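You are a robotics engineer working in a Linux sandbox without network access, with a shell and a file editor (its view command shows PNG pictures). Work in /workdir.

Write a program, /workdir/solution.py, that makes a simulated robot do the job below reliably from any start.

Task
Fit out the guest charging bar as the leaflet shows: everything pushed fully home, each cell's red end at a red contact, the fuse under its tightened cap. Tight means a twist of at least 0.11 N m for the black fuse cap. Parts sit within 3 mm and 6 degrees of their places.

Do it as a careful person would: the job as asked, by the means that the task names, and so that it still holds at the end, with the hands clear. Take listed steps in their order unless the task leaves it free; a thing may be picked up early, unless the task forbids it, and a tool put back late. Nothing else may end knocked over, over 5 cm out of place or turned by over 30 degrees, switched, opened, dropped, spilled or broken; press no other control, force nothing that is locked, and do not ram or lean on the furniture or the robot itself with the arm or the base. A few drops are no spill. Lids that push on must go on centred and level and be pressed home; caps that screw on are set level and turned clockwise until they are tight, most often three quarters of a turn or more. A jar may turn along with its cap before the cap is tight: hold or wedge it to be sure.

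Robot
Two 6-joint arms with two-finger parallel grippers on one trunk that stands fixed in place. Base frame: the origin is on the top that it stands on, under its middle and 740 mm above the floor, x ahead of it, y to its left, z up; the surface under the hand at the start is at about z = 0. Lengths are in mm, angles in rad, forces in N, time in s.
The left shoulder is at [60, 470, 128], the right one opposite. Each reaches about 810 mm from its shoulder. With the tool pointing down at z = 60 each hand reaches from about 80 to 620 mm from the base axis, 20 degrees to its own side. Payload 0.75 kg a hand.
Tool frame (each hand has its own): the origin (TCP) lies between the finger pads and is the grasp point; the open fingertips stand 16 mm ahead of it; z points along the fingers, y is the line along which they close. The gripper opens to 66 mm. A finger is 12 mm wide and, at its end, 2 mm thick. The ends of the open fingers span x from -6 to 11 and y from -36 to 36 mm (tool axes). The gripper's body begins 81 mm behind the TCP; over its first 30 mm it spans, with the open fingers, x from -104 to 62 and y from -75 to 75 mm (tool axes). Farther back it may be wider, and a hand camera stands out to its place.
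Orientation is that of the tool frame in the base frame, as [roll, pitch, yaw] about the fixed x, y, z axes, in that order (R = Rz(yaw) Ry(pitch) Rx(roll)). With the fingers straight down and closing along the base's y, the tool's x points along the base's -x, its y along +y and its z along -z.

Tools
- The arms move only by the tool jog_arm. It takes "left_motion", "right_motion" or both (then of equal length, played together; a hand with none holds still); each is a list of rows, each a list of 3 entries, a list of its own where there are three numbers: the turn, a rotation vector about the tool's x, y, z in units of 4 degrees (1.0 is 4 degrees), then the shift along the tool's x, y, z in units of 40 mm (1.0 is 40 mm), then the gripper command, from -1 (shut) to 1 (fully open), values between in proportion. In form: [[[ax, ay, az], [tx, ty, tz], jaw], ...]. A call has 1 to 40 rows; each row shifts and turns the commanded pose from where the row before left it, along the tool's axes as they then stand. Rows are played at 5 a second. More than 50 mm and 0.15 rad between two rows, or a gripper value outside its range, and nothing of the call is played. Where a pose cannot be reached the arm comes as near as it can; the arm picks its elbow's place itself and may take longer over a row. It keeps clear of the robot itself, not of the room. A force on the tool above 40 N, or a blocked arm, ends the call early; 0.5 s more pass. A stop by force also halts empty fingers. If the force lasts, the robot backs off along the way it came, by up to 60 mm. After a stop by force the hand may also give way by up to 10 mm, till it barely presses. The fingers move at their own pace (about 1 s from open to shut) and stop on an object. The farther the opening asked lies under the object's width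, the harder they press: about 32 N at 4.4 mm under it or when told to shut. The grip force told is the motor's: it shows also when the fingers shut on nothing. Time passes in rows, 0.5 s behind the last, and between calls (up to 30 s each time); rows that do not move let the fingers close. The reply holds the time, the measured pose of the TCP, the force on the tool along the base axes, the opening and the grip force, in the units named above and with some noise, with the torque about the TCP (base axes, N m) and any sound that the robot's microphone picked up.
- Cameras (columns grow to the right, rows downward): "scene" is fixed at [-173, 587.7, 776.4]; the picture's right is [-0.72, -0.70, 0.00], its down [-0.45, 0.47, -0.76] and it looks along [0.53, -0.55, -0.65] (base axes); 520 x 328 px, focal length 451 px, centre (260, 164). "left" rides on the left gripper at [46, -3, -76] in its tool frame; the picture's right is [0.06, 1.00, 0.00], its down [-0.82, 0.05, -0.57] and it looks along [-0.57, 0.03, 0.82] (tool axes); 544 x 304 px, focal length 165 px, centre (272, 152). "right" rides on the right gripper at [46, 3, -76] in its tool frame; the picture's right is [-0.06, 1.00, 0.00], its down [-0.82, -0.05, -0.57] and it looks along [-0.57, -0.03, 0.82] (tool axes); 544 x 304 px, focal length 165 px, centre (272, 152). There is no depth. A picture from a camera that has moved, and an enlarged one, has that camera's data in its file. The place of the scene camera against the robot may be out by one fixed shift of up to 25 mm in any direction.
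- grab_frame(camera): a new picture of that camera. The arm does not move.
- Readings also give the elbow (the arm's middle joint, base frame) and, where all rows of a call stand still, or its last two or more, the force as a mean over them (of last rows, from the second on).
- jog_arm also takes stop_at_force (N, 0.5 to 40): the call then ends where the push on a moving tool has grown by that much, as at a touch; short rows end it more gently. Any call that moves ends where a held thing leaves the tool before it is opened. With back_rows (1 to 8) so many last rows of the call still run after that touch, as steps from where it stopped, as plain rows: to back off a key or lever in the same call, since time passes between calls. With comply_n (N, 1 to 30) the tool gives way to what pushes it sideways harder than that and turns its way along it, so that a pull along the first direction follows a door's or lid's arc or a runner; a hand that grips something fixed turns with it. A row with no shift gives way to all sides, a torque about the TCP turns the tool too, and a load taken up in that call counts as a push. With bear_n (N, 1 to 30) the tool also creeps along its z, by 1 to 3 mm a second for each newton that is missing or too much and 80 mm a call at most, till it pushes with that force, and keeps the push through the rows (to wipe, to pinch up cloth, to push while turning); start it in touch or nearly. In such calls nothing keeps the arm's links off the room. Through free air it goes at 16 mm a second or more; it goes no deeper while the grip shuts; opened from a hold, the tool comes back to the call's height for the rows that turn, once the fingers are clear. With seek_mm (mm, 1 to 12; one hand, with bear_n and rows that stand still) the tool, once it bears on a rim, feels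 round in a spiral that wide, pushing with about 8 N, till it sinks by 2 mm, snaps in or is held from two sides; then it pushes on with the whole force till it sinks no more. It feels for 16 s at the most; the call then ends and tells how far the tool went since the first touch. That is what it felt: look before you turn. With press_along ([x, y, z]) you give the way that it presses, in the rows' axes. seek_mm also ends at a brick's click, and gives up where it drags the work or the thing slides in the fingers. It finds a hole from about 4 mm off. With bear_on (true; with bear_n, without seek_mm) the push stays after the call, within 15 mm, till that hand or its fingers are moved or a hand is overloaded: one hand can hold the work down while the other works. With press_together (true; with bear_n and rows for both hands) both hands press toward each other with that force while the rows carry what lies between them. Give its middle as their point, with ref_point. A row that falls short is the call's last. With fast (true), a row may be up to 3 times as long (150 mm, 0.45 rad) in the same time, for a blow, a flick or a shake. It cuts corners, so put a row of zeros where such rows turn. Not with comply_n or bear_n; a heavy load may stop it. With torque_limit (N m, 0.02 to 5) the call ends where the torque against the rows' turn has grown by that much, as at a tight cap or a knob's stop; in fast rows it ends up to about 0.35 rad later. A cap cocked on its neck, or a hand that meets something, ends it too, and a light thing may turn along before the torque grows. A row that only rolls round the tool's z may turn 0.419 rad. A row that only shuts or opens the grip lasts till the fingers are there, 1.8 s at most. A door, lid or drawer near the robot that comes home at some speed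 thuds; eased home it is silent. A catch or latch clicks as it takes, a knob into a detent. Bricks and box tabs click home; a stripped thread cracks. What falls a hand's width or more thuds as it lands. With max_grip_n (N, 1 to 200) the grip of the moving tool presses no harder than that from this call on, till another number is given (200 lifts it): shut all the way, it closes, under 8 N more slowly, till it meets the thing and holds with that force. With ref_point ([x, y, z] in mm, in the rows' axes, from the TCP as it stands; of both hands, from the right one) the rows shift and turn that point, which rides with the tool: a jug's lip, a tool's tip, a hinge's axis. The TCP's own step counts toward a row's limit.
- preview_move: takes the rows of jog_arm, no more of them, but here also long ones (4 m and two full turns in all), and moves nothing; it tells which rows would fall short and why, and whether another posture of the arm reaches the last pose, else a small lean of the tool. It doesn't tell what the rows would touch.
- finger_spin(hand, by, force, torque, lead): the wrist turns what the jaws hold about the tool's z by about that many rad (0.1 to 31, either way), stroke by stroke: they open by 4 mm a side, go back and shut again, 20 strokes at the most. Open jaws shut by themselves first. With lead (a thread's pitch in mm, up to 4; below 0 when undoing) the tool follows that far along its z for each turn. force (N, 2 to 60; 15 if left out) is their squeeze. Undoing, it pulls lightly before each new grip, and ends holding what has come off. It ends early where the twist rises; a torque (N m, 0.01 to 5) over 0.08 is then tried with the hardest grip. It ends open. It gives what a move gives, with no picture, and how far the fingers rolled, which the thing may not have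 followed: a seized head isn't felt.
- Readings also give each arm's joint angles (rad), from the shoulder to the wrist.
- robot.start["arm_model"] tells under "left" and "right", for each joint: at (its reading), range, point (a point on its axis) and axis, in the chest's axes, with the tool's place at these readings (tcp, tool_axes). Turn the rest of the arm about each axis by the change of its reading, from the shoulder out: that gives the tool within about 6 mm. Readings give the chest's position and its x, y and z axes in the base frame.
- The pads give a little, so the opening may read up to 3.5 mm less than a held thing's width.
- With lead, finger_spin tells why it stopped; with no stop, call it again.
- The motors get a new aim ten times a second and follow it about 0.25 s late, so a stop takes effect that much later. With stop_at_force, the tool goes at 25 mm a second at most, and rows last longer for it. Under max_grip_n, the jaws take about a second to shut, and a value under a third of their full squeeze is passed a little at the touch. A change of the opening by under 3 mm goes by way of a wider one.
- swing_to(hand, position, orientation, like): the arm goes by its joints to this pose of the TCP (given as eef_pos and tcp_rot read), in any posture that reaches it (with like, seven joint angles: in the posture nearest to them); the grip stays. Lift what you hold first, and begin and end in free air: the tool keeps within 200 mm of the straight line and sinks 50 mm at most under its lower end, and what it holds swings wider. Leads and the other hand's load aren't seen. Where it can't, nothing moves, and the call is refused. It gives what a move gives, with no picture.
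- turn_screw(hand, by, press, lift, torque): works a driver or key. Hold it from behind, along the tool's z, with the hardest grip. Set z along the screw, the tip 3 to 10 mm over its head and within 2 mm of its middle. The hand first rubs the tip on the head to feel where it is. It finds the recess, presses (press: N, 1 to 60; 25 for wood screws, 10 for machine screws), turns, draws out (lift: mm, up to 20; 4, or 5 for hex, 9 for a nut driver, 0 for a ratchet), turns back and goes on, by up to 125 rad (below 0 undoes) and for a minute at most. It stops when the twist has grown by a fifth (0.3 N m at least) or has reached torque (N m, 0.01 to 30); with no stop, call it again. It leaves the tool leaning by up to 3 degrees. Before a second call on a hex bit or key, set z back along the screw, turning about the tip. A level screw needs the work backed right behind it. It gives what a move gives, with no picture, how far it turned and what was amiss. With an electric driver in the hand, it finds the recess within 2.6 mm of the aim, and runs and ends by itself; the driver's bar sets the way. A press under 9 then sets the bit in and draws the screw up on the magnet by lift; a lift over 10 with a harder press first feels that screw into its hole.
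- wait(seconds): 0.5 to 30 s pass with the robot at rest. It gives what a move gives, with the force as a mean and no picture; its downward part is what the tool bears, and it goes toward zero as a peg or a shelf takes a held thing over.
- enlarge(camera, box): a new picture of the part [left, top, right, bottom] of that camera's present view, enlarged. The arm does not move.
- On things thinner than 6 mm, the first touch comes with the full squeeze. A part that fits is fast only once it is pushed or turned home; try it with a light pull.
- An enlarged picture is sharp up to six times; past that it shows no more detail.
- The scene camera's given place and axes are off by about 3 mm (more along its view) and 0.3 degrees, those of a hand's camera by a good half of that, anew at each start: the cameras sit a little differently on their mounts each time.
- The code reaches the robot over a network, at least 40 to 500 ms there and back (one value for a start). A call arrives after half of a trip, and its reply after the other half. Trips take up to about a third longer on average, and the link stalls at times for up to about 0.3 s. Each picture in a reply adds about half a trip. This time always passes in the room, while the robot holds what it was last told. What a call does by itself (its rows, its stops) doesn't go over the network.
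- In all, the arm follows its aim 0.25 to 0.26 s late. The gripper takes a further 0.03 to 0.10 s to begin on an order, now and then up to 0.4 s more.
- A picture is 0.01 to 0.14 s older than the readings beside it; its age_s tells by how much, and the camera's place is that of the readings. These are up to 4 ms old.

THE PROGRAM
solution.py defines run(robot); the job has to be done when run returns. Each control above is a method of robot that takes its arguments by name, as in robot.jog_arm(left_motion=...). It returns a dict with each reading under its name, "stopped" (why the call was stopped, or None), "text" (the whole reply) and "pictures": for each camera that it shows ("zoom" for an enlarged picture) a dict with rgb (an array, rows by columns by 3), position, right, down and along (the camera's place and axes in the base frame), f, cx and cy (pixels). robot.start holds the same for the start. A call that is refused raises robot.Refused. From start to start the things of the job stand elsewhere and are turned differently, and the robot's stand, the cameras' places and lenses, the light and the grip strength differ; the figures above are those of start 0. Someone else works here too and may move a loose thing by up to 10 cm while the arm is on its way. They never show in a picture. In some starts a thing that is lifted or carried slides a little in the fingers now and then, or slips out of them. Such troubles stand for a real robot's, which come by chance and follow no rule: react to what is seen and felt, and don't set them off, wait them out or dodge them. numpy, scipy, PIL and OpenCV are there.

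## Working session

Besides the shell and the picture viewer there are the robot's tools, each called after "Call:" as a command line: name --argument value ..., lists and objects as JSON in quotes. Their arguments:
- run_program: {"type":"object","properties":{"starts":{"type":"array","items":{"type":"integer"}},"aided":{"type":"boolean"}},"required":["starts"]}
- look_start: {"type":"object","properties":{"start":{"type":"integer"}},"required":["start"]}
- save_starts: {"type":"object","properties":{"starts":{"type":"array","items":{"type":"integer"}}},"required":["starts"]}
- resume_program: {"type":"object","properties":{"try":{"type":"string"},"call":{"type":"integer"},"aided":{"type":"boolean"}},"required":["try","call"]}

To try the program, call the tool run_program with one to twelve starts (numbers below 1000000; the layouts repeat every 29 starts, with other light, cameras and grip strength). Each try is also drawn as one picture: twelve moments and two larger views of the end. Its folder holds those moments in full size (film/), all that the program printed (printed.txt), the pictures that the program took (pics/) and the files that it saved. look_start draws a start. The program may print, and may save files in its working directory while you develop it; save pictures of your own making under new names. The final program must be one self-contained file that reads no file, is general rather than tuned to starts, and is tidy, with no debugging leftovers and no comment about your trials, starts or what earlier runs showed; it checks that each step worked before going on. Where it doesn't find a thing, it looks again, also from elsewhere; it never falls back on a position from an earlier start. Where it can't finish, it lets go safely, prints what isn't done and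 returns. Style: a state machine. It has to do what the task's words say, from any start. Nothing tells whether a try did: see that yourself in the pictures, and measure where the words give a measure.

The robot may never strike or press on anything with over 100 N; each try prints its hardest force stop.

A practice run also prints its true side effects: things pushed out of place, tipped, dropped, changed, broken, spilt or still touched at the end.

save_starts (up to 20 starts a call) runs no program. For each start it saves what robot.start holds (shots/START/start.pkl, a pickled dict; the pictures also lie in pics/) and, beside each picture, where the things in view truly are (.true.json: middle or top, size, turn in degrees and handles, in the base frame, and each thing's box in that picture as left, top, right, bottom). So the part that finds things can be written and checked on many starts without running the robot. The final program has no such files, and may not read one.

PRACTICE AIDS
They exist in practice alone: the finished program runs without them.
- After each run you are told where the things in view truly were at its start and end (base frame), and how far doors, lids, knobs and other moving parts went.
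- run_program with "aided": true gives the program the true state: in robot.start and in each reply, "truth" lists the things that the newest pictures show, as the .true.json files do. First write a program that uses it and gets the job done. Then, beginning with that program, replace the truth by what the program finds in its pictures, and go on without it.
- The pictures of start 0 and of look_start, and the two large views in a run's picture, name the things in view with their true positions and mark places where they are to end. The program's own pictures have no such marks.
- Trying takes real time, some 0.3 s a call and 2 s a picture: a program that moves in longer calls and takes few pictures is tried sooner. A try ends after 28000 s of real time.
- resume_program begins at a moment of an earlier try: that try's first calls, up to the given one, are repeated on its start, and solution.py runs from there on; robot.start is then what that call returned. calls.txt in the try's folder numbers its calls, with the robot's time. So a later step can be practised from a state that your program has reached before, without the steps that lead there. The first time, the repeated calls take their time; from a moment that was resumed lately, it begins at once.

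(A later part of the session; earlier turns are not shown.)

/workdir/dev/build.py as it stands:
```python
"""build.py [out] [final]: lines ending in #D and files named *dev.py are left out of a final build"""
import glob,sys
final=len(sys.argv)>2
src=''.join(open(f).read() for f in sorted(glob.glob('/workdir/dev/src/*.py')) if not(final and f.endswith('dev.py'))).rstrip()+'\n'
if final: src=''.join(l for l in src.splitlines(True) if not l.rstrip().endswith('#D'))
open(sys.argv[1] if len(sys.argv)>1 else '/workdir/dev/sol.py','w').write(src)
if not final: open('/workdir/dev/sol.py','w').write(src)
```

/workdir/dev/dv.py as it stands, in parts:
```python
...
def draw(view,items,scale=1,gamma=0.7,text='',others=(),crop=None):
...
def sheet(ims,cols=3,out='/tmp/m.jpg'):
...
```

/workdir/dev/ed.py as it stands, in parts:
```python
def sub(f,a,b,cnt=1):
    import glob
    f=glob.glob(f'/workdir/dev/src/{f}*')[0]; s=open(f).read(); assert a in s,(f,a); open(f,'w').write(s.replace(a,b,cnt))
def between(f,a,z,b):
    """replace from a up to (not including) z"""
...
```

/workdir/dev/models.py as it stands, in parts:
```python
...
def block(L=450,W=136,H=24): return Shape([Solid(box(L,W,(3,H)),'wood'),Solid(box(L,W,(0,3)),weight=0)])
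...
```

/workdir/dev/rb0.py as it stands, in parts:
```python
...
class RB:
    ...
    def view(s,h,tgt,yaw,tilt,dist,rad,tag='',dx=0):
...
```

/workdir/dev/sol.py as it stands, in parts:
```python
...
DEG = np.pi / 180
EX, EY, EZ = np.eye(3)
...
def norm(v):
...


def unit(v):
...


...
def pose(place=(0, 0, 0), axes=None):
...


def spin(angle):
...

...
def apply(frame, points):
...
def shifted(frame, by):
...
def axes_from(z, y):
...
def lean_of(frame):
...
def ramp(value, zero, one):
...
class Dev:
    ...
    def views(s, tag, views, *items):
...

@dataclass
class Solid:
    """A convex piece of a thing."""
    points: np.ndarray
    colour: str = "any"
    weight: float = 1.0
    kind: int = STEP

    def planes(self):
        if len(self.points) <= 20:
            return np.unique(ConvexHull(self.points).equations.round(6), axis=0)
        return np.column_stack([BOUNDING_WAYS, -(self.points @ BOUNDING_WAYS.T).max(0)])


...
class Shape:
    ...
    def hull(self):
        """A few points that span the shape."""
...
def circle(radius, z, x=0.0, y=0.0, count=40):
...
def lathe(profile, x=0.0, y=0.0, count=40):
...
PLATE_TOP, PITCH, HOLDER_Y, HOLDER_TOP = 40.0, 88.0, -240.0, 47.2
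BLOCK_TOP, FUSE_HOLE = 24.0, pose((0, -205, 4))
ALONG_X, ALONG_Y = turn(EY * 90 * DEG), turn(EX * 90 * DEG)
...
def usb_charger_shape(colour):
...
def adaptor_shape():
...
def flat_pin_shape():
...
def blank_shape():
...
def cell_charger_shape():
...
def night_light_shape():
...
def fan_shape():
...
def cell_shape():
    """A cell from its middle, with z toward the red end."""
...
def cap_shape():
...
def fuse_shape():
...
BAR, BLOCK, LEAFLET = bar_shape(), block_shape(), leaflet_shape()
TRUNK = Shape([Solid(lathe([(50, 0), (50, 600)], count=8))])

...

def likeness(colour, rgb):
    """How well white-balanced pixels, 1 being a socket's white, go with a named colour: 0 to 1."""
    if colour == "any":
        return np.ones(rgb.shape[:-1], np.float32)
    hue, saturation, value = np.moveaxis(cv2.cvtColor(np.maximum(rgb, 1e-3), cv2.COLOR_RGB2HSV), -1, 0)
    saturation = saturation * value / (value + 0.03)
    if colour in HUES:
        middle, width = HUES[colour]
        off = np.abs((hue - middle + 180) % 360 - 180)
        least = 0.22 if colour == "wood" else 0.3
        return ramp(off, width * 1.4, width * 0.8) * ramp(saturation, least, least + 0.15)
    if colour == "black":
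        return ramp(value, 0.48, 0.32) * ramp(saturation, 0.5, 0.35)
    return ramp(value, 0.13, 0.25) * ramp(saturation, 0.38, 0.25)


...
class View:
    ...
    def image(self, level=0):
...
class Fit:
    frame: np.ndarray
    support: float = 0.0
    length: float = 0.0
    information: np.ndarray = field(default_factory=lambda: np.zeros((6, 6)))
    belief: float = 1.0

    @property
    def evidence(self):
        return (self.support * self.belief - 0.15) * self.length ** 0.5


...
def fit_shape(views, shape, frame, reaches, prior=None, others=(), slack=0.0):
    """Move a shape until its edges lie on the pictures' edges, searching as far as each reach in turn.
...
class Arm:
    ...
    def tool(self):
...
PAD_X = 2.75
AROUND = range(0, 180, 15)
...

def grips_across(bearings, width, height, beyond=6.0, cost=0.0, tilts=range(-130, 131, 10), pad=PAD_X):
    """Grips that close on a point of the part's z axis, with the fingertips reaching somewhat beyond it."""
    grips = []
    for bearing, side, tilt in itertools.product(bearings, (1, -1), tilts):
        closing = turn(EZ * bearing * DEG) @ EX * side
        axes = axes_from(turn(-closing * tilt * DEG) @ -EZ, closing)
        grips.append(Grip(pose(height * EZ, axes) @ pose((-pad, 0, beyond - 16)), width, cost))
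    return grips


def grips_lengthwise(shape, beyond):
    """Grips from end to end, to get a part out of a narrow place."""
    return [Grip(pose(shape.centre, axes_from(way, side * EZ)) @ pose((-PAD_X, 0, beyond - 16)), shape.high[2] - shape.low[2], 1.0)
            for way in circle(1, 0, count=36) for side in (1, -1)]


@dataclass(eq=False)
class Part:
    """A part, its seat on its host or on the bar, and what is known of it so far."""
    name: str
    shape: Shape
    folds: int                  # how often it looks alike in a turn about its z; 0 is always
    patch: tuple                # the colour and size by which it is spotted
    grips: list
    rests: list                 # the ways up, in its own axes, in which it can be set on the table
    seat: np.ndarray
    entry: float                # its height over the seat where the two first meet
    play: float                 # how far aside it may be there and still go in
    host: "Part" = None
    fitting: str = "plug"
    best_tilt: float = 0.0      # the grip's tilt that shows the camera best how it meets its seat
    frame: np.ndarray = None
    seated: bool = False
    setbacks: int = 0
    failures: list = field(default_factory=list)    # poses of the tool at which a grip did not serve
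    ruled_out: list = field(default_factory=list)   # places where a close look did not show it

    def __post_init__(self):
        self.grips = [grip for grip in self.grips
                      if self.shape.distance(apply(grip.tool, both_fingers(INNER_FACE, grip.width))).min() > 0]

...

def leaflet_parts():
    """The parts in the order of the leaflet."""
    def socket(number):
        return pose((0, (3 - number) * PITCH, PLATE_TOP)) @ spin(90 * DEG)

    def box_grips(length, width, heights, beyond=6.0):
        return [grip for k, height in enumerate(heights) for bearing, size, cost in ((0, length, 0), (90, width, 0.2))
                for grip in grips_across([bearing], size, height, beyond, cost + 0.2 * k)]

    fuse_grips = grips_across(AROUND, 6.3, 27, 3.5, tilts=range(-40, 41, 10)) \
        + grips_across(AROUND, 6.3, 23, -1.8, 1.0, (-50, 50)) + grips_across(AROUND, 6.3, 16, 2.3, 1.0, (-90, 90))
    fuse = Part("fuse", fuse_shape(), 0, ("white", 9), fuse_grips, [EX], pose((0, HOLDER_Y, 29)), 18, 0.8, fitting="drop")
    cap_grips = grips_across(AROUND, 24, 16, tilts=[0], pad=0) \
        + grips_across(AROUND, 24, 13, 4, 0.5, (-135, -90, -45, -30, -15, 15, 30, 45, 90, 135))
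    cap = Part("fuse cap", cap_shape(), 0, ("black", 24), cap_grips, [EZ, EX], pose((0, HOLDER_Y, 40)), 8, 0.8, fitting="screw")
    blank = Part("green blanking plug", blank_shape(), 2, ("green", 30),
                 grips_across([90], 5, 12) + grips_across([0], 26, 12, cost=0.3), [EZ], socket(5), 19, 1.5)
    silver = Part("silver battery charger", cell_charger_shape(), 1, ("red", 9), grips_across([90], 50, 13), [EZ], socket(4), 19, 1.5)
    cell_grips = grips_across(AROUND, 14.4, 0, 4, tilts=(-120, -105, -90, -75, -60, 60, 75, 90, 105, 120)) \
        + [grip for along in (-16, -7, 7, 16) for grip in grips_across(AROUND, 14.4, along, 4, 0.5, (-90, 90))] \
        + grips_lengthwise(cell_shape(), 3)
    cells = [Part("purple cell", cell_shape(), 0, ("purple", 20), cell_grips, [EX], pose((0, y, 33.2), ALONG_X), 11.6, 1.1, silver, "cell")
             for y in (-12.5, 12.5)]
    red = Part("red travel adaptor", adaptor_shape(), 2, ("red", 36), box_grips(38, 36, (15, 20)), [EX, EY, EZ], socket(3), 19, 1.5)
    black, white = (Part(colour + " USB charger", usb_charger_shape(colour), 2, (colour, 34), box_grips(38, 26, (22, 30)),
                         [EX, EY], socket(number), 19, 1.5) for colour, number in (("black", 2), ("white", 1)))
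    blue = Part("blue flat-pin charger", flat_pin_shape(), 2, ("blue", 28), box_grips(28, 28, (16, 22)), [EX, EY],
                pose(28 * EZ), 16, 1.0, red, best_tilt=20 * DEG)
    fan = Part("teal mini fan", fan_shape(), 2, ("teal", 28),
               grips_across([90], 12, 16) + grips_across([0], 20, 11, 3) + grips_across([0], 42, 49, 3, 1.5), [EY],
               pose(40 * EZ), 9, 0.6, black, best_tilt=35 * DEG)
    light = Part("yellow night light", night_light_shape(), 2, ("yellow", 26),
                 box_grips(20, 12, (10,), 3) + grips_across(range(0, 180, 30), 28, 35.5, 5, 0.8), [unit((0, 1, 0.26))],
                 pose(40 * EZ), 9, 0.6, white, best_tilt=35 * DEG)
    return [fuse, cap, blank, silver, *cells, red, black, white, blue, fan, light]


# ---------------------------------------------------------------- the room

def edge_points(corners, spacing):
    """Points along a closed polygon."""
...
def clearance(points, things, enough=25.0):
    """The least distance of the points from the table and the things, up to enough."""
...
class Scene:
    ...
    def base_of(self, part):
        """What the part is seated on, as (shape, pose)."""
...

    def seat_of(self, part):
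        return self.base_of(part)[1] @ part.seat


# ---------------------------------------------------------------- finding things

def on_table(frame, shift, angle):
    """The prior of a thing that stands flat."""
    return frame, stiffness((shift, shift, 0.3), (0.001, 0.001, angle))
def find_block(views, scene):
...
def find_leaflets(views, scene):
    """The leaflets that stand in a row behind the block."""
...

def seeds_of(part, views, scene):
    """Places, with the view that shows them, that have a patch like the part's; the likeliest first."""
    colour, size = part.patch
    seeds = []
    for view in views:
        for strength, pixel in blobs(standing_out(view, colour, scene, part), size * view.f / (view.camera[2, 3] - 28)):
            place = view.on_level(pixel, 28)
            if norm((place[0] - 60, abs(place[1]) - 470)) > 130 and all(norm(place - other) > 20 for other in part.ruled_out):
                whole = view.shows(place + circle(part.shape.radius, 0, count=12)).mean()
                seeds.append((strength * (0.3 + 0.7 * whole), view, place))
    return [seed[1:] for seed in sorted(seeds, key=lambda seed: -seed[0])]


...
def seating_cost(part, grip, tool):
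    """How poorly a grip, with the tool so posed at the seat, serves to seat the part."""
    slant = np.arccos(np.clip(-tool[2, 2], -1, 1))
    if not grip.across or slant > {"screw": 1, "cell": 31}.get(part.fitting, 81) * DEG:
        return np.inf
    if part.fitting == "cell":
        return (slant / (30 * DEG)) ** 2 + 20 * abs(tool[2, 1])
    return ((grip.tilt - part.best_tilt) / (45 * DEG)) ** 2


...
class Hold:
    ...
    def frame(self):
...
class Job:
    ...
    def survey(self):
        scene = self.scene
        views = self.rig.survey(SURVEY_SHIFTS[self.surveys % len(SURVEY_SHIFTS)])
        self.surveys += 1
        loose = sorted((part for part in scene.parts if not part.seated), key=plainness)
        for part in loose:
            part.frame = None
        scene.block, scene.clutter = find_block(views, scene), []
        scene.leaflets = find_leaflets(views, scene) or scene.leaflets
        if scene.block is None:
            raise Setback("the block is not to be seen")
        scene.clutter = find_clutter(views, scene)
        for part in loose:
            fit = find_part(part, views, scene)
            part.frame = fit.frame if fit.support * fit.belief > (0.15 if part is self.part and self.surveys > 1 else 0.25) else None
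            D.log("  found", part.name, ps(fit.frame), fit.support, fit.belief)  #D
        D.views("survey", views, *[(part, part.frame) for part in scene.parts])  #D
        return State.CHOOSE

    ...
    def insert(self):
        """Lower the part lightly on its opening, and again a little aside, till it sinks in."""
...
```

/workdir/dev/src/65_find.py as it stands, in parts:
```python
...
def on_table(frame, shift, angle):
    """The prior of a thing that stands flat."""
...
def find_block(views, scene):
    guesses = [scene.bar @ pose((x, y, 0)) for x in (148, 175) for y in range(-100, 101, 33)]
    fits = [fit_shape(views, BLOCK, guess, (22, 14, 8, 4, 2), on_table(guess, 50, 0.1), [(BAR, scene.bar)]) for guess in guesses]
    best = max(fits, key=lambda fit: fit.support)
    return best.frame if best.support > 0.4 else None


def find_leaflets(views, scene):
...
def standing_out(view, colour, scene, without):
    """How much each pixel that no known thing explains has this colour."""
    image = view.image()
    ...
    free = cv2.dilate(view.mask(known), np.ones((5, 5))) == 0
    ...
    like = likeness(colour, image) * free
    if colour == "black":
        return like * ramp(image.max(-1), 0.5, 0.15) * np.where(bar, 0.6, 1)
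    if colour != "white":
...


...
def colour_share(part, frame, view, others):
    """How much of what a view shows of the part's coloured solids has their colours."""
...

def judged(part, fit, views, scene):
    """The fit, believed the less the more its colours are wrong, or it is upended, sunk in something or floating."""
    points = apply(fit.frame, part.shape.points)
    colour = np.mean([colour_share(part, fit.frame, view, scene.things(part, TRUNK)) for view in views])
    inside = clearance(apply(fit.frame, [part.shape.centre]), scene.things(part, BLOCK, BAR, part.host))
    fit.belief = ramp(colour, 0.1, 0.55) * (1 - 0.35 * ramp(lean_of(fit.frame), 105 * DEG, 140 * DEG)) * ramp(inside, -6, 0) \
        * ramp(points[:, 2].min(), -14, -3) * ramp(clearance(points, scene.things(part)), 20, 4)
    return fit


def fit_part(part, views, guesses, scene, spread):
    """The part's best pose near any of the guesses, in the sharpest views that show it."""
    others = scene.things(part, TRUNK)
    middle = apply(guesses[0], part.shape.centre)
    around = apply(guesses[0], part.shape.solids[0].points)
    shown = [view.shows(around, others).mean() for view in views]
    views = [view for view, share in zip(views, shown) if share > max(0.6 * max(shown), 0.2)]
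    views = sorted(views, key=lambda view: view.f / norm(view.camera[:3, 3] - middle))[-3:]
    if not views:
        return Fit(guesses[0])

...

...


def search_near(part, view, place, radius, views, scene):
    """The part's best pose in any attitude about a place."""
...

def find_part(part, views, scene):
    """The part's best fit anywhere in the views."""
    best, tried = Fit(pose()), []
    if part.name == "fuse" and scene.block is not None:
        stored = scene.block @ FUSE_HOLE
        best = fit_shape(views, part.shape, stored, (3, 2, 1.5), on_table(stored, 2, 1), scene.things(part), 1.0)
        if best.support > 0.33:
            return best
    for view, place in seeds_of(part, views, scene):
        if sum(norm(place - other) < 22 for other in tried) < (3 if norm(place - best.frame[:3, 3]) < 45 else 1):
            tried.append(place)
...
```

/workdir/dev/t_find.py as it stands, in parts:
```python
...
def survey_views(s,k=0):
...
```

```bash
cd /workdir/dev; cat ed.py; cat > /tmp/e.py <<'E'
import sys; sys.path.insert(0,'/workdir/dev')
from ed import *
sub('25','BLOCK_TOP, FUSE_HOLE = 24.0, pose((0, -205, 4))','BLOCK_TOP = 24.0')
sub('25','TRUNK = Shape([Solid(lathe([(50, 0), (50, 600)], count=8))])','TRUNK = Shape([Solid(lathe([(radius, 0), (radius, top)], count=8)) for radius, top in ((56, 45), (45, 95), (28, 600))])')
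sub('60','''    frame: np.ndarray = None
''','''    slot: np.ndarray = None     # its pose in the block, if it is hard to spot there
    least_support: float = 0.3  # what a close look must show of its edges
    frame: np.ndarray = None
''')
sub('60','''18, 0.8, fitting="drop")''','''18, 0.8,
                fitting="drop", slot=pose((0, -205, 4)))''')
sub('60','''8, 0.8, fitting="screw")''','''8, 0.8,
               fitting="screw", least_support=0.38)''')
between('60','    black, white = (Part(','    blue = Part(','''    black, white = (Part(colour + " USB charger", usb_charger_shape(colour), 2, (colour, 34), box_grips(38, 26, (22, 30)), [EX, EY],
                         socket(number), 19, 1.5, slot=pose((-30, y, BLOCK_TOP)) @ spin(90 * DEG), least_support=0.48)
                    for colour, number, y in (("black", 2, 115), ("white", 1, 190)))
''')
sub('65','return like * ramp(image.max(-1), 0.5, 0.15) * np.where(bar, 0.6, 1)','return like * np.where(bar, 0.5, 1)')
between('65','def judged(','def fit_part(','''def judged(part, fit, views, scene):
    """The fit, raised out of the table, and believed the less the more it is wrongly coloured, upended, sunk or floating."""
    colour = np.mean([colour_share(part, fit.frame, view, scene.things(part, TRUNK)) for view in views])
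    sunk = max(-apply(fit.frame, part.shape.points)[:, 2].min(), 0)
    toward = np.mean([unit(view.camera[:3, 3] - fit.frame[:3, 3]) for view in views], axis=0)
    fit.frame = shifted(fit.frame, sunk * toward / max(toward[2], 0.5))
    middle = apply(fit.frame, [part.shape.centre])
    body = apply(fit.frame, part.shape.hull[part.shape.hull[:, 2] >= 0])
    everything = apply(fit.frame, part.shape.hull)
    things = scene.things(part)
    outside = min(clearance(middle, things) - 8, clearance(everything, things))
    for place in scene.places_of(part):
        if norm((fit.frame - place)[:2, 3]) < 10:
            outside = clearance(body, things) if part.fitting == "plug" else 0
    fit.belief = ramp(colour, 0.1, 0.55) * (1 - 0.35 * ramp(lean_of(fit.frame), 105 * DEG, 140 * DEG)) * ramp(outside, -20, -7) \\
        * ramp(sunk * min(len(views), 2), 30, 10) * ramp(clearance(apply(fit.frame, part.shape.points), things), 20, 4)
    return fit


''')
between('65','def find_part(','    for view, place in seeds_of','''def find_part(part, views, scene):
    """The part's best fit anywhere in the views."""
    best, tried = Fit(pose()), []
    if part.slot is not None and scene.block is not None:
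        stored = scene.block @ part.slot
        best = judged(part, fit_shape(views, part.shape, stored, (4, 2, 1.5), on_table(stored, 2, 0.05), scene.things(part), 1.0), views, scene)
        if best.support * best.belief > part.least_support + 0.03 and best.length > 15:
            return best
''')
between('65','        if sum(norm(place - other) < 22','    return best\n\n','''        if sum(norm(place - other) < 22 for other in tried) < (3 if norm(place - best.frame[:3, 3]) < 45 else 2):
            tried.append(place)
            fit = search_near(part, view, place, max(part.shape.radius - 0.6 * part.patch[1], 10), views, scene)
            best = max(best, fit, key=lambda fit: fit.evidence)
        if len(tried) > 1 + 40 * ramp(best.support * best.belief - part.least_support, 0.2, -0.05) ** 2:
            break
''')
sub('60','''    def seat_of(self, part):
        return self.base_of(part)[1] @ part.seat
''','''    def seat_of(self, part):
        return self.base_of(part)[1] @ part.seat

    def places_of(self, part):
        """The poses in which the part reaches into something else."""
        return [base @ place for base, place in ((self.base_of(part)[1], part.seat), (self.block, part.slot))
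                if base is not None and place is not None]
''')
E
python3 /tmp/e.py; tail -22 src/65_find.py; python3 build.py; (python3 t_find.py 0 1 2 3 4 6 017_start5 > /tmp/a.txt & python3 t_find.py 7 8 9 10 12 13 017_start25 > /tmp/b.txt; wait); cat /tmp/a.txt /tmp/b.txt
```

```text
def sub(f,a,b,cnt=1):
    import glob
    f=glob.glob(f'/workdir/dev/src/{f}*')[0]; s=open(f).read(); assert a in s,(f,a); open(f,'w').write(s.replace(a,b,cnt))
def between(f,a,z,b):
    """replace from a up to (not including) z"""
    import glob
    f=glob.glob(f'/workdir/dev/src/{f}*')[0]; s=open(f).read(); i=s.index(a); j=s.index(z,i+1); open(f,'w').write(s[:i]+b+s[j:])
    colour, size = part.patch
    return colour in ("black", "white"), colour == "white", -size


def find_part(part, views, scene):
    """The part's best fit anywhere in the views."""
    best, tried = Fit(pose()), []
    if part.slot is not None and scene.block is not None:
        stored = scene.block @ part.slot
        best = judged(part, fit_shape(views, part.shape, stored, (4, 2, 1.5), on_table(stored, 2, 0.05), scene.things(part), 1.0), views, scene)
        if best.support * best.belief > part.least_support + 0.03 and best.length > 15:
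            return best
    for view, place in seeds_of(part, views, scene):
        if sum(norm(place - other) < 22 for other in tried) < (3 if norm(place - best.frame[:3, 3]) < 45 else 2):
            tried.append(place)
            fit = search_near(part, view, place, max(part.shape.radius - 0.6 * part.patch[1], 10), views, scene)
            best = max(best, fit, key=lambda fit: fit.evidence)
        if len(tried) > 1 + 40 * ramp(best.support * best.belief - part.least_support, 0.2, -0.05) ** 2:
            break
    return best


0 28s |fuse 0.48 |cap 0.71 |gree 0.57 |silv 0.73 |purp 0.44 |purp 0.50 |red  0.65 |blac 0.69 |whit 0.85 |blue 0.71 |teal 0.56BAD(9,t24) |yell 0.85
1 29s |fuse 0.50? |cap 0.73 |gree 0.56 |silv 0.71 |purp 0.43 |purp 0.44 |red  0.61 |blac 0.67 |whit 0.71 |blue 0.75 |teal 0.51BAD(10,t30) |yell 0.72BAD(5,t24)
2 46s |fuse 0.48 |cap 0.68 |gree 0.66 |silv 0.64 |purp 0.43 |purp 0.45 |red  0.71 |blac 0.65 |whit 0.88 |blue 0.79 |teal 0.58 |yell 0.84
3 33s |fuse 0.56 |cap 0.80 |gree 0.33 |silv 0.68 |purp 0.41 |purp 0.38 |red  0.64 |blac 0.67 |whit 0.66 |blue 0.73 |teal 0.60BAD(10,t30) |yell 0.74
4 29s |fuse 0.53 |cap 0.71 |gree 0.60 |silv 0.71 |purp 0.41 |purp 0.46 |red  0.63 |blac 0.75 |whit 0.74 |blue 0.72 |teal 0.71 |yell 0.79
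6 33s |fuse 0.51 |cap 0.71 |gree 0.64? |silv 0.69 |purp 0.37 |purp 0.38 |red  0.72 |blac 0.79 |whit 0.69 |blue 0.71 |teal 0.59 |yell 0.89
017_start5 32s |fuse 0.53? |cap 0.71 |gree 0.40 |silv 0.71 |purp 0.64 |purp 0.45 |red  0.60 |blac 0.73 |whit 0.67 |blue 0.67 |teal 0.71BAD(9,t0) |yell 0.73
7 23s |fuse 0.47? |cap 0.73 |gree 0.69 |silv 0.61 |purp 0.60 |purp 0.47 |red  0.69 |blac 0.70 |whit 0.89 |blue 0.63 |teal 0.54BAD(9,t30) |yell 0.67
8 27s |fuse 0.34 |cap 0.68 |gree 0.26 |silv 0.67 |purp 0.44 |purp 0.42 |red  0.54 |blac 0.68 |whit 0.85 |blue 0.75 |teal 0.48BAD(13,t33) |yell 0.79
9 32s |fuse 0.44 |cap 0.67 |gree 0.54 |silv 0.68 |purp 0.44 |purp 0.41 |red  0.64 |blac 0.69 |whit 0.61 |blue 0.55 |teal 0.57 |yell 0.76
10 32s |fuse 0.49 |cap 0.69 |gree 0.56 |silv 0.68 |purp 0.44 |purp 0.41 |red  0.56 |blac 0.73 |whit 0.67 |blue 0.71 |teal 0.47 |yell 0.76
12 36s |fuse 0.49 |cap 0.65BAD(8,t0) |gree 0.54 |silv 0.71 |purp 0.43 |purp 0.37 |red  0.64 |blac 0.80 |whit 0.72 |blue 0.69 |teal 0.53 |yell 0.77
13 31s |fuse 0.49 |cap 0.60? |gree 0.75BAD(8,t0) |silv 0.67 |purp 0.43 |purp 0.41 |red  0.64 |blac 0.61BAD(437,t77) |whit 0.67 |blue 0.63 |teal 0.49 |yell 0.75
017_start25 24s |fuse 0.46BAD(11,t0) |cap 0.66BAD(11,t0) |gree 0.72BAD(14,t0) |silv 0.69BAD(9,t0) |purp 0.52BAD(11,t0) |purp 0.50BAD(12,t0) |red  0.63 |blac 0.78 |whit 0.89 |blue 0.72BAD(11,t0) |teal 0.51 |yell 0.72
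```

```bash
cd /workdir/dev; cat > /tmp/e.py <<'E'
import sys; sys.path.insert(0,'/workdir/dev')
from ed import *
between('60','def grips_lengthwise','@dataclass(eq=False)','''def grips_lengthwise(shape, beyond):
    """Grips from end to end, to get a part out of a narrow place."""
    return [Grip(pose(shape.centre, axes_from(way, side * EZ)) @ pose((-PAD_X, 0, beyond - 16)), shape.high[2] - shape.low[2], 2.0)
            for way in circle(1, 0, count=24) for side in (1, -1)]


''')
sub('60','''    slot: np.ndarray = None     # its pose in the block, if it is hard to spot there
''','')
sub('60','''    seat: np.ndarray
''','''    slot: np.ndarray            # its pose in the block when it is kept there
    seat: np.ndarray
''')
between('60','def leaflet_parts','# ---------------------------------------------------------------- the room','''def leaflet_parts():
    """The parts in the order of the leaflet."""
    def socket(number):
        return pose((0, (3 - number) * PITCH, PLATE_TOP)) @ spin(90 * DEG)

    def slot(x, y):
        return pose((x, y, BLOCK_TOP)) @ spin(90 * DEG)

    def box_grips(length, width, heights, beyond=6.0):
        return [grip for k, height in enumerate(heights) for bearing, size, cost in ((0, length, 0), (90, width, 0.2))
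                for grip in grips_across([bearing], size, height, beyond, cost + 0.2 * k)]

    grips = grips_across(AROUND, 6.3, 27, 3.5, tilts=range(-40, 41, 10)) \\
        + grips_across(AROUND, 6.3, 23, -1.8, 1.0, (-50, 50)) + grips_across(AROUND, 6.3, 16, 2.3, 1.0, (-90, 90))
    fuse = Part("fuse", fuse_shape(), 0, ("white", 9), grips, [EX], pose((0, -205, 4)), pose((0, HOLDER_Y, 29)), 18, 0.8, fitting="drop")

    grips = grips_across(AROUND, 24, 16, tilts=[0], pad=0) \\
        + grips_across(AROUND, 24, 13, 4, 0.5, (-135, -90, -45, -30, -15, 15, 30, 45, 90, 135))
    cap = Part("fuse cap", cap_shape(), 0, ("black", 24), grips, [EZ, EX], None, pose((0, HOLDER_Y, 40)), 8, 0.8,
               fitting="screw", least_support=0.38)

    grips = grips_across([90], 5, 12) + grips_across([0], 26, 13.5, 3, 1.2) + grips_across([0], 36, 1.25, 4, 2.0, seats=False)
    blank = Part("green blanking plug", blank_shape(), 2, ("green", 30), grips, [EZ], slot(-30, -140), socket(5), 19, 1.5)

    grips = grips_across([90], 50, 13)
    silver = Part("silver battery charger", cell_charger_shape(), 1, ("red", 9), grips, [EZ], slot(-30, -50), socket(4), 19, 1.5)

    grips = grips_across(AROUND, 14.4, 0, 4, tilts=(-120, -105, -90, -75, -60, 60, 75, 90, 105, 120)) \\
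        + [grip for along in (-16, -7, 7, 16) for grip in grips_across(AROUND, 14.4, along, 4, 0.5, (-90, 90))] \\
        + grips_lengthwise(cell_shape(), 3)
    cells = [Part("purple cell", cell_shape(), 0, ("purple", 20), grips, [EX], None, pose((0, y, 33.2), ALONG_X), 11.6, 1.1, silver, "cell")
             for y in (-12.5, 12.5)]

    grips = box_grips(38, 36, (15, 20))
    red = Part("red travel adaptor", adaptor_shape(), 2, ("red", 36), grips, [EX, EY, EZ], slot(-30, 40), socket(3), 19, 1.5)

    grips = box_grips(38, 26, (22, 30))
    black, white = (Part(colour + " USB charger", usb_charger_shape(colour), 2, (colour, 34), grips, [EX, EY], slot(-30, y),
                         socket(number), 19, 1.5, least_support=0.48) for colour, y, number in (("black", 115, 2), ("white", 190, 1)))

    grips = box_grips(28, 28, (16, 22))
    blue = Part("blue flat-pin charger", flat_pin_shape(), 2, ("blue", 28), grips, [EX, EY], slot(38, -5), pose(28 * EZ), 16, 1.0, red,
                best_tilt=20 * DEG)

    grips = grips_across([90], 12, 16) + grips_across([0], 20, 11, 3) + grips_across([0], 42, 49, 3, 1.5)
    fan = Part("teal mini fan", fan_shape(), 2, ("teal", 28), grips, [EY], slot(38, 75), pose(40 * EZ), 9, 0.6, black, best_tilt=35 * DEG)

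    grips = box_grips(20, 12, (10,), 3) + grips_across(range(0, 180, 30), 28, 35.5, 5, 0.8) + grips_lengthwise(night_light_shape(), 4)
    light = Part("yellow night light", night_light_shape(), 2, ("yellow", 26), grips, [unit((0, 1, 0.26))], slot(38, 155), pose(40 * EZ),
                 9, 0.6, white, best_tilt=35 * DEG)
    return [fuse, cap, blank, silver, *cells, red, black, white, blue, fan, light]


''')
between('60','@dataclass\nclass Grip','    @property\n    def tilt','''@dataclass
class Grip:
    """The tool's pose in a part's frame, the width between the fingers, how little it is liked, and whether it can seat the part."""
    tool: np.ndarray
    width: float
    cost: float
    seats: bool = False

    @property
    def across(self):
        return abs(self.tool[2, 1]) < 0.5

''')
sub('60','pad=PAD_X):','pad=PAD_X, seats=True):')
sub('60','beyond - 16)), width, cost))','beyond - 16)), width, cost, seats))')
sub('70','if not grip.across or slant','if not grip.seats or slant')
sub('65','''        if best.support * best.belief > part.least_support + 0.03 and best.length > 15:
''','''        if best.support * best.belief > 0.75 * part.least_support and all(norm((place - stored[:3, 3])[:2]) > 20 for place in part.ruled_out):
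''')
E
python3 /tmp/e.py; python3 build.py; (python3 t_find.py -v black 13 > /tmp/a.txt & python3 t_find.py -v green 8 3 > /tmp/b.txt; wait); cut -c1-150 /tmp/a.txt /tmp/b.txt; python3 - <<E
from t_find import *
J,V=survey_views(13); ims=[draw(v,[],1,text=str(v.picture['n'])) for v in V[6:10]]
J,V=survey_views(8); ims+=[draw(v,[],1,text=str(v.picture['n'])) for v in V[0:4]]
J,V=survey_views(3); ims+=[draw(v,[],1,text=str(v.picture['n'])) for v in V[0:1]]
sheet(ims,3)
E
```

```text
   19 [ 224.18 -283.03   28.  ] [ 229.36 -267.02   27.33   -3.03    5.08   90.16] 0.25 0.96 411 ev 1.9
   21 [ 223.66 -292.74   28.  ] [ 229.96 -266.46   25.3    16.35   72.3   -78.59] 0.00 1.00 0 ev -0.0
   23 [ 357.44 -598.39   28.  ] [ 346.31 -595.56   17.87   28.05    5.93   -4.61] 0.35 1.00 120 ev 2.2
   29 [ 728.71 -323.22   28.  ] [ 737.35 -346.2    35.98 -118.18   33.94  -56.93] 0.42 0.92 82 ev 2.1
   34 [268.85 418.1   28.  ] [300.46 430.48  17.07  49.68 -41.73 -37.77] 0.39 0.92 212 ev 3.0
   29 [ 549.09 -298.33   28.  ] [ 537.03 -284.57   13.11    4.11   -7.11   86.63] 0.00 1.00 0 ev -0.0
   34 [300.44 422.11  28.  ] [ 301.21  419.27   34.39  117.96  -54.52 -123.01] 0.61 0.99 142 ev 5.4
13 22s |fuse 0.49 |cap 0.60? |gree 0.75BAD(8,t0) |silv 0.66 |purp 0.43 |purp 0.41 |red  0.64 |blac 0.61BAD(437,t77) |whit 0.67 |blue 0.63 |teal 0.50 |
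   21 [ 291.26 -284.27   28.  ] [ 284.11 -289.43   18.24   92.99  -30.51  -12.31] 0.22 0.99 245 ev 1.1
   27 [ 286.47 -286.71   28.  ] [ 292.43 -290.28   18.16    0.69   -9.2   -20.67] 0.00 1.00 0 ev -0.0
   25 [ 297.2  -299.52   28.  ] [ 292.21 -290.8    20.07  -11.98   10.36  157.71] 0.31 0.85 331 ev 2.0
   44 [417.18 -16.01  28.  ] [414.82 -15.14  25.77 151.39 -12.49 -60.39] 0.08 0.00 280 ev -2.5
   38 [417.45 -15.45  28.  ] [425.54 -19.03  33.36 -87.99  80.34 -25.62] 0.00 1.00 0 ev -0.0
8 19s |fuse 0.34 |cap 0.68 |gree 0.26 |silv 0.65 |purp 0.44 |purp 0.42 |red  0.53 |blac 0.68 |whit 0.85 |blue 0.50 |teal 0.52 |yell 0.79
   19 [ 162.32 -145.25   28.  ] [ 159.48 -150.35   19.     -0.     -0.    130.73] 0.36 0.94 436 ev 3.8
   25 [ 165.64 -149.39   28.  ] [ 163.79 -141.3    27.39   80.72    9.22  -72.98] 0.00 1.00 0 ev -0.0
   40 [673.11  68.82  28.  ] [670.59  61.59  29.77 -74.92  85.86   4.22] 0.00 1.00 0 ev -0.0
   21 [ 156.79 -148.01   28.  ] [ 157.73 -148.64   27.21   99.27    0.3   -48.9 ] 0.00 1.00 0 ev -0.0
   36 [433.94 118.38  28.  ] [441.88 115.31  33.54  93.67 -44.23 149.25] 0.00 1.00 0 ev -0.0
3 23s |fuse 0.56 |cap 0.80 |gree 0.33 |silv 0.69 |purp 0.41 |purp 0.38 |red  0.52 |blac 0.67 |whit 0.66 |blue 0.73 |teal 0.56 |yell 0.74
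```

View /tmp/m.jpg

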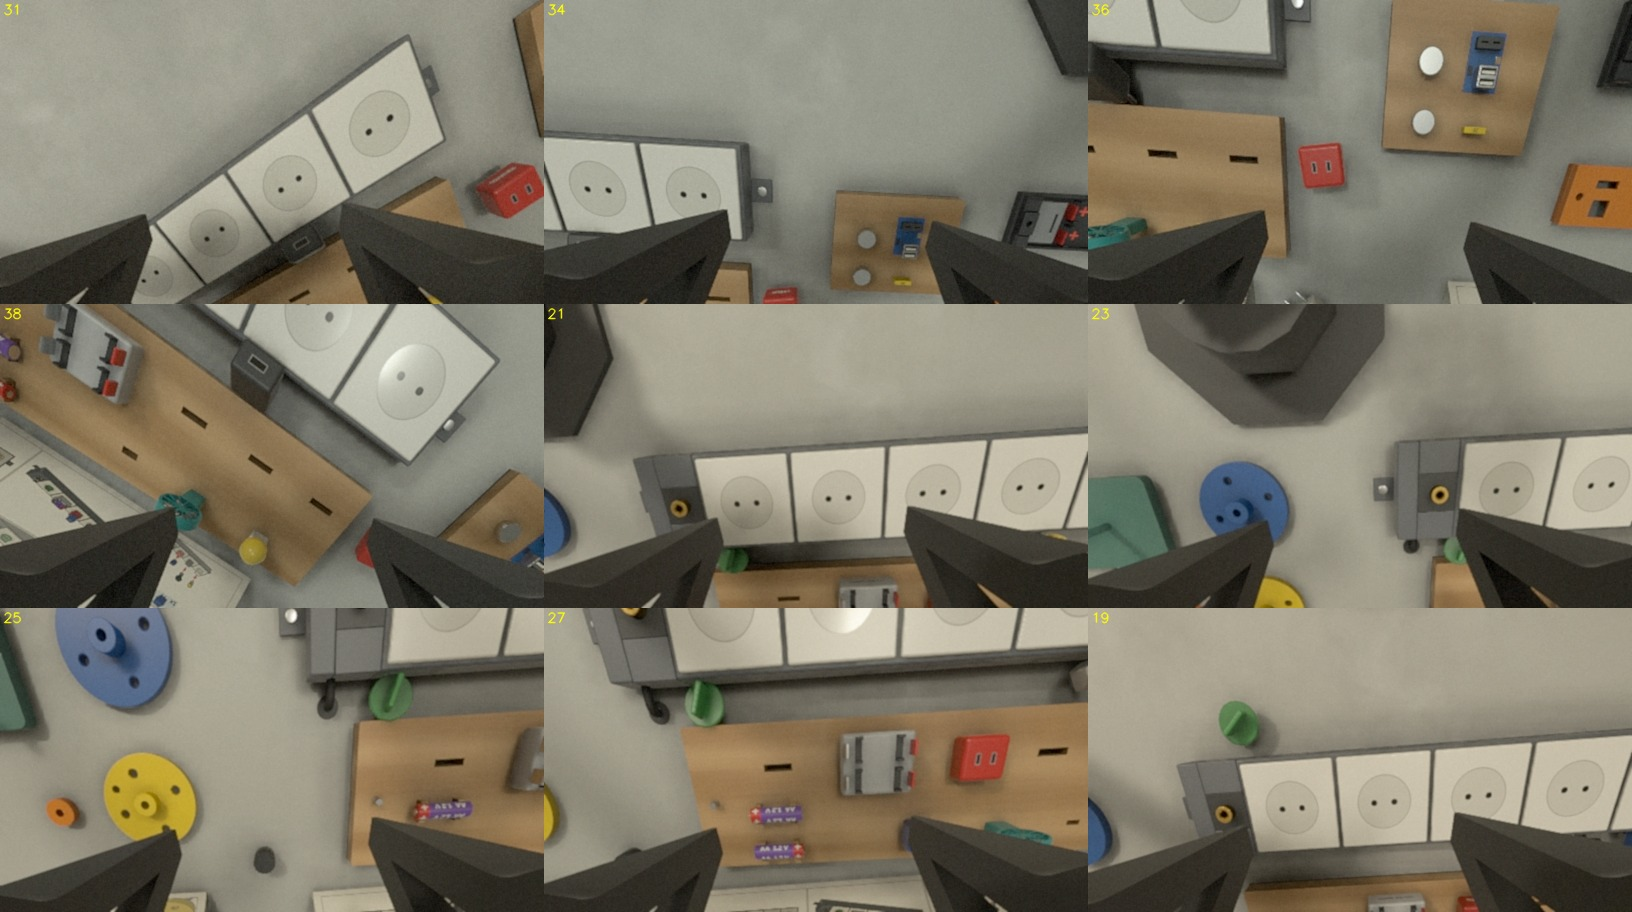

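```bash
cd /workdir/dev; cat > /tmp/e.py <<'E'
import sys; sys.path.insert(0,'/workdir/dev')
from ed import *
between('30','HUES = ','def likeness','''# For each colour its hue, how far that may be off, and its least saturation.
HUES = {"red": (358, 12, 0.3), "green": (128, 24, 0.15), "yellow": (47, 9, 0.3), "teal": (180, 16, 0.2),
        "blue": (218, 17, 0.25), "purple": (262, 22, 0.2), "wood": (25, 12, 0.22)}


''')
sub('30','middle, width = HUES[colour]','middle, width, least = HUES[colour]')
sub('30','''        least = 0.22 if colour == "wood" else 0.3
''','')
sub('65','''                seeds.append((strength * (0.3 + 0.7 * whole), view, place))
''','''                free = ramp(clearance(place[None], scene.things(part, BLOCK)), -7, 0)
                seeds.append((strength * (0.3 + 0.7 * whole) * (0.3 + 0.7 * free) * nearness(place, scene) ** 3, view, place))
''')
sub('65','def seeds_of(','''def nearness(place, scene):
    """How much a place counts, which is less far from the block."""
    return 0.7 + 0.3 * ramp(norm(place - scene.block[:3, 3]), 520, 380)


def seeds_of(''')
sub('65','''things), 20, 4)
''','''things), 20, 4) \\
        * nearness(middle[0], scene)
''')
sub('65','''        if len(tried) > 1 + 40 * ramp(best.support * best.belief - part.least_support, 0.2, -0.05) ** 2:
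''','''        sure = best.support * best.belief * min(best.length / (8 * part.shape.radius), 1) ** 0.5
        if len(tried) > 1 + 40 * ramp(sure - part.least_support, 0.2, -0.05) ** 2:
''')
sub('65','if part.slot is not None and scene.block is not None:','if part.slot is not None:')
sub('80','''        scene.block, scene.clutter = find_block(views, scene), []
        scene.leaflets = find_leaflets(views, scene) or scene.leaflets
        if scene.block is None:
''','''        block = find_block(views, scene)
        scene.block, scene.clutter = scene.block if block is None else block, []
        scene.leaflets = find_leaflets(views, scene) or scene.leaflets
        if scene.block is None:
''')
E
python3 /tmp/e.py; python3 build.py; (python3 t_find.py 0 1 2 3 4 6 017_start5 > /tmp/a.txt & python3 t_find.py 7 8 9 10 12 13 > /tmp/b.txt; wait); cat /tmp/a.txt /tmp/b.txt
```

```text
0 20s |fuse 0.48 |cap 0.71 |gree 0.58 |silv 0.73 |purp 0.52 |purp 0.51 |red  0.63 |blac 0.69 |whit 0.85 |blue 0.75 |teal 0.53 |yell 0.85
1 15s |fuse 0.50? |cap 0.73 |gree 0.72 |silv 0.71 |purp 0.50 |purp 0.50 |red  0.58 |blac 0.67 |whit 0.71 |blue 0.54 |teal 0.55 |yell 0.76
2 38s |fuse 0.48 |cap 0.68 |gree 0.71 |silv 0.64 |purp 0.53 |purp 0.45 |red  0.71 |blac 0.65 |whit 0.88 |blue 0.81 |teal 0.54 |yell 0.84
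3 17s |fuse 0.56 |cap 0.80 |gree 0.61 |silv 0.69 |purp 0.48 |purp 0.48 |red  0.52 |blac 0.67 |whit 0.66 |blue 0.76 |teal 0.59 |yell 0.74
4 15s |fuse 0.53 |cap 0.71 |gree 0.70 |silv 0.69 |purp 0.51 |purp 0.51 |red  0.58 |blac 0.75 |whit 0.74 |blue 0.75 |teal 0.56 |yell 0.79
6 19s |fuse 0.51 |cap 0.71 |gree 0.73? |silv 0.67 |purp 0.47 |purp 0.46 |red  0.72 |blac 0.79 |whit 0.69 |blue 0.71 |teal 0.52 |yell 0.89
017_start5 14s |fuse 0.53? |cap 0.71 |gree 0.77 |silv 0.71 |purp 0.54 |purp 0.62 |red  0.55 |blac 0.73 |whit 0.67 |blue 0.68 |teal 0.59 |yell 0.73
7 22s |fuse 0.47? |cap 0.73 |gree 0.77 |silv 0.61 |purp 0.61 |purp 0.50 |red  0.69 |blac 0.70 |whit 0.89 |blue 0.64 |teal 0.53 |yell 0.67
8 13s |fuse 0.34 |cap 0.68 |gree 0.56 |silv 0.65 |purp 0.49 |purp 0.48 |red  0.53 |blac 0.68 |whit 0.85 |blue 0.53 |teal 0.56 |yell 0.79
9 20s |fuse 0.44 |cap 0.67 |gree 0.67 |silv 0.67 |purp 0.49 |purp 0.50 |red  0.58 |blac 0.69 |whit 0.61 |blue 0.59 |teal 0.50 |yell 0.76
10 18s |fuse 0.49 |cap 0.69 |gree 0.68 |silv 0.69 |purp 0.49 |purp 0.50 |red  0.55 |blac 0.73 |whit 0.67 |blue 0.74 |teal 0.50 |yell 0.76
12 23s |fuse 0.49 |cap 0.65BAD(8,t0) |gree 0.56 |silv 0.70 |purp 0.48 |purp 0.49 |red  0.63 |blac 0.80 |whit 0.72 |blue 0.70 |teal 0.55 |yell 0.77
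13 20s |fuse 0.49 |cap 0.60? |gree 0.76BAD(8,t0) |silv 0.66 |purp 0.47 |purp 0.47 |red  0.64 |blac 0.64 |whit 0.67 |blue 0.64 |teal 0.53 |yell 0.76
```

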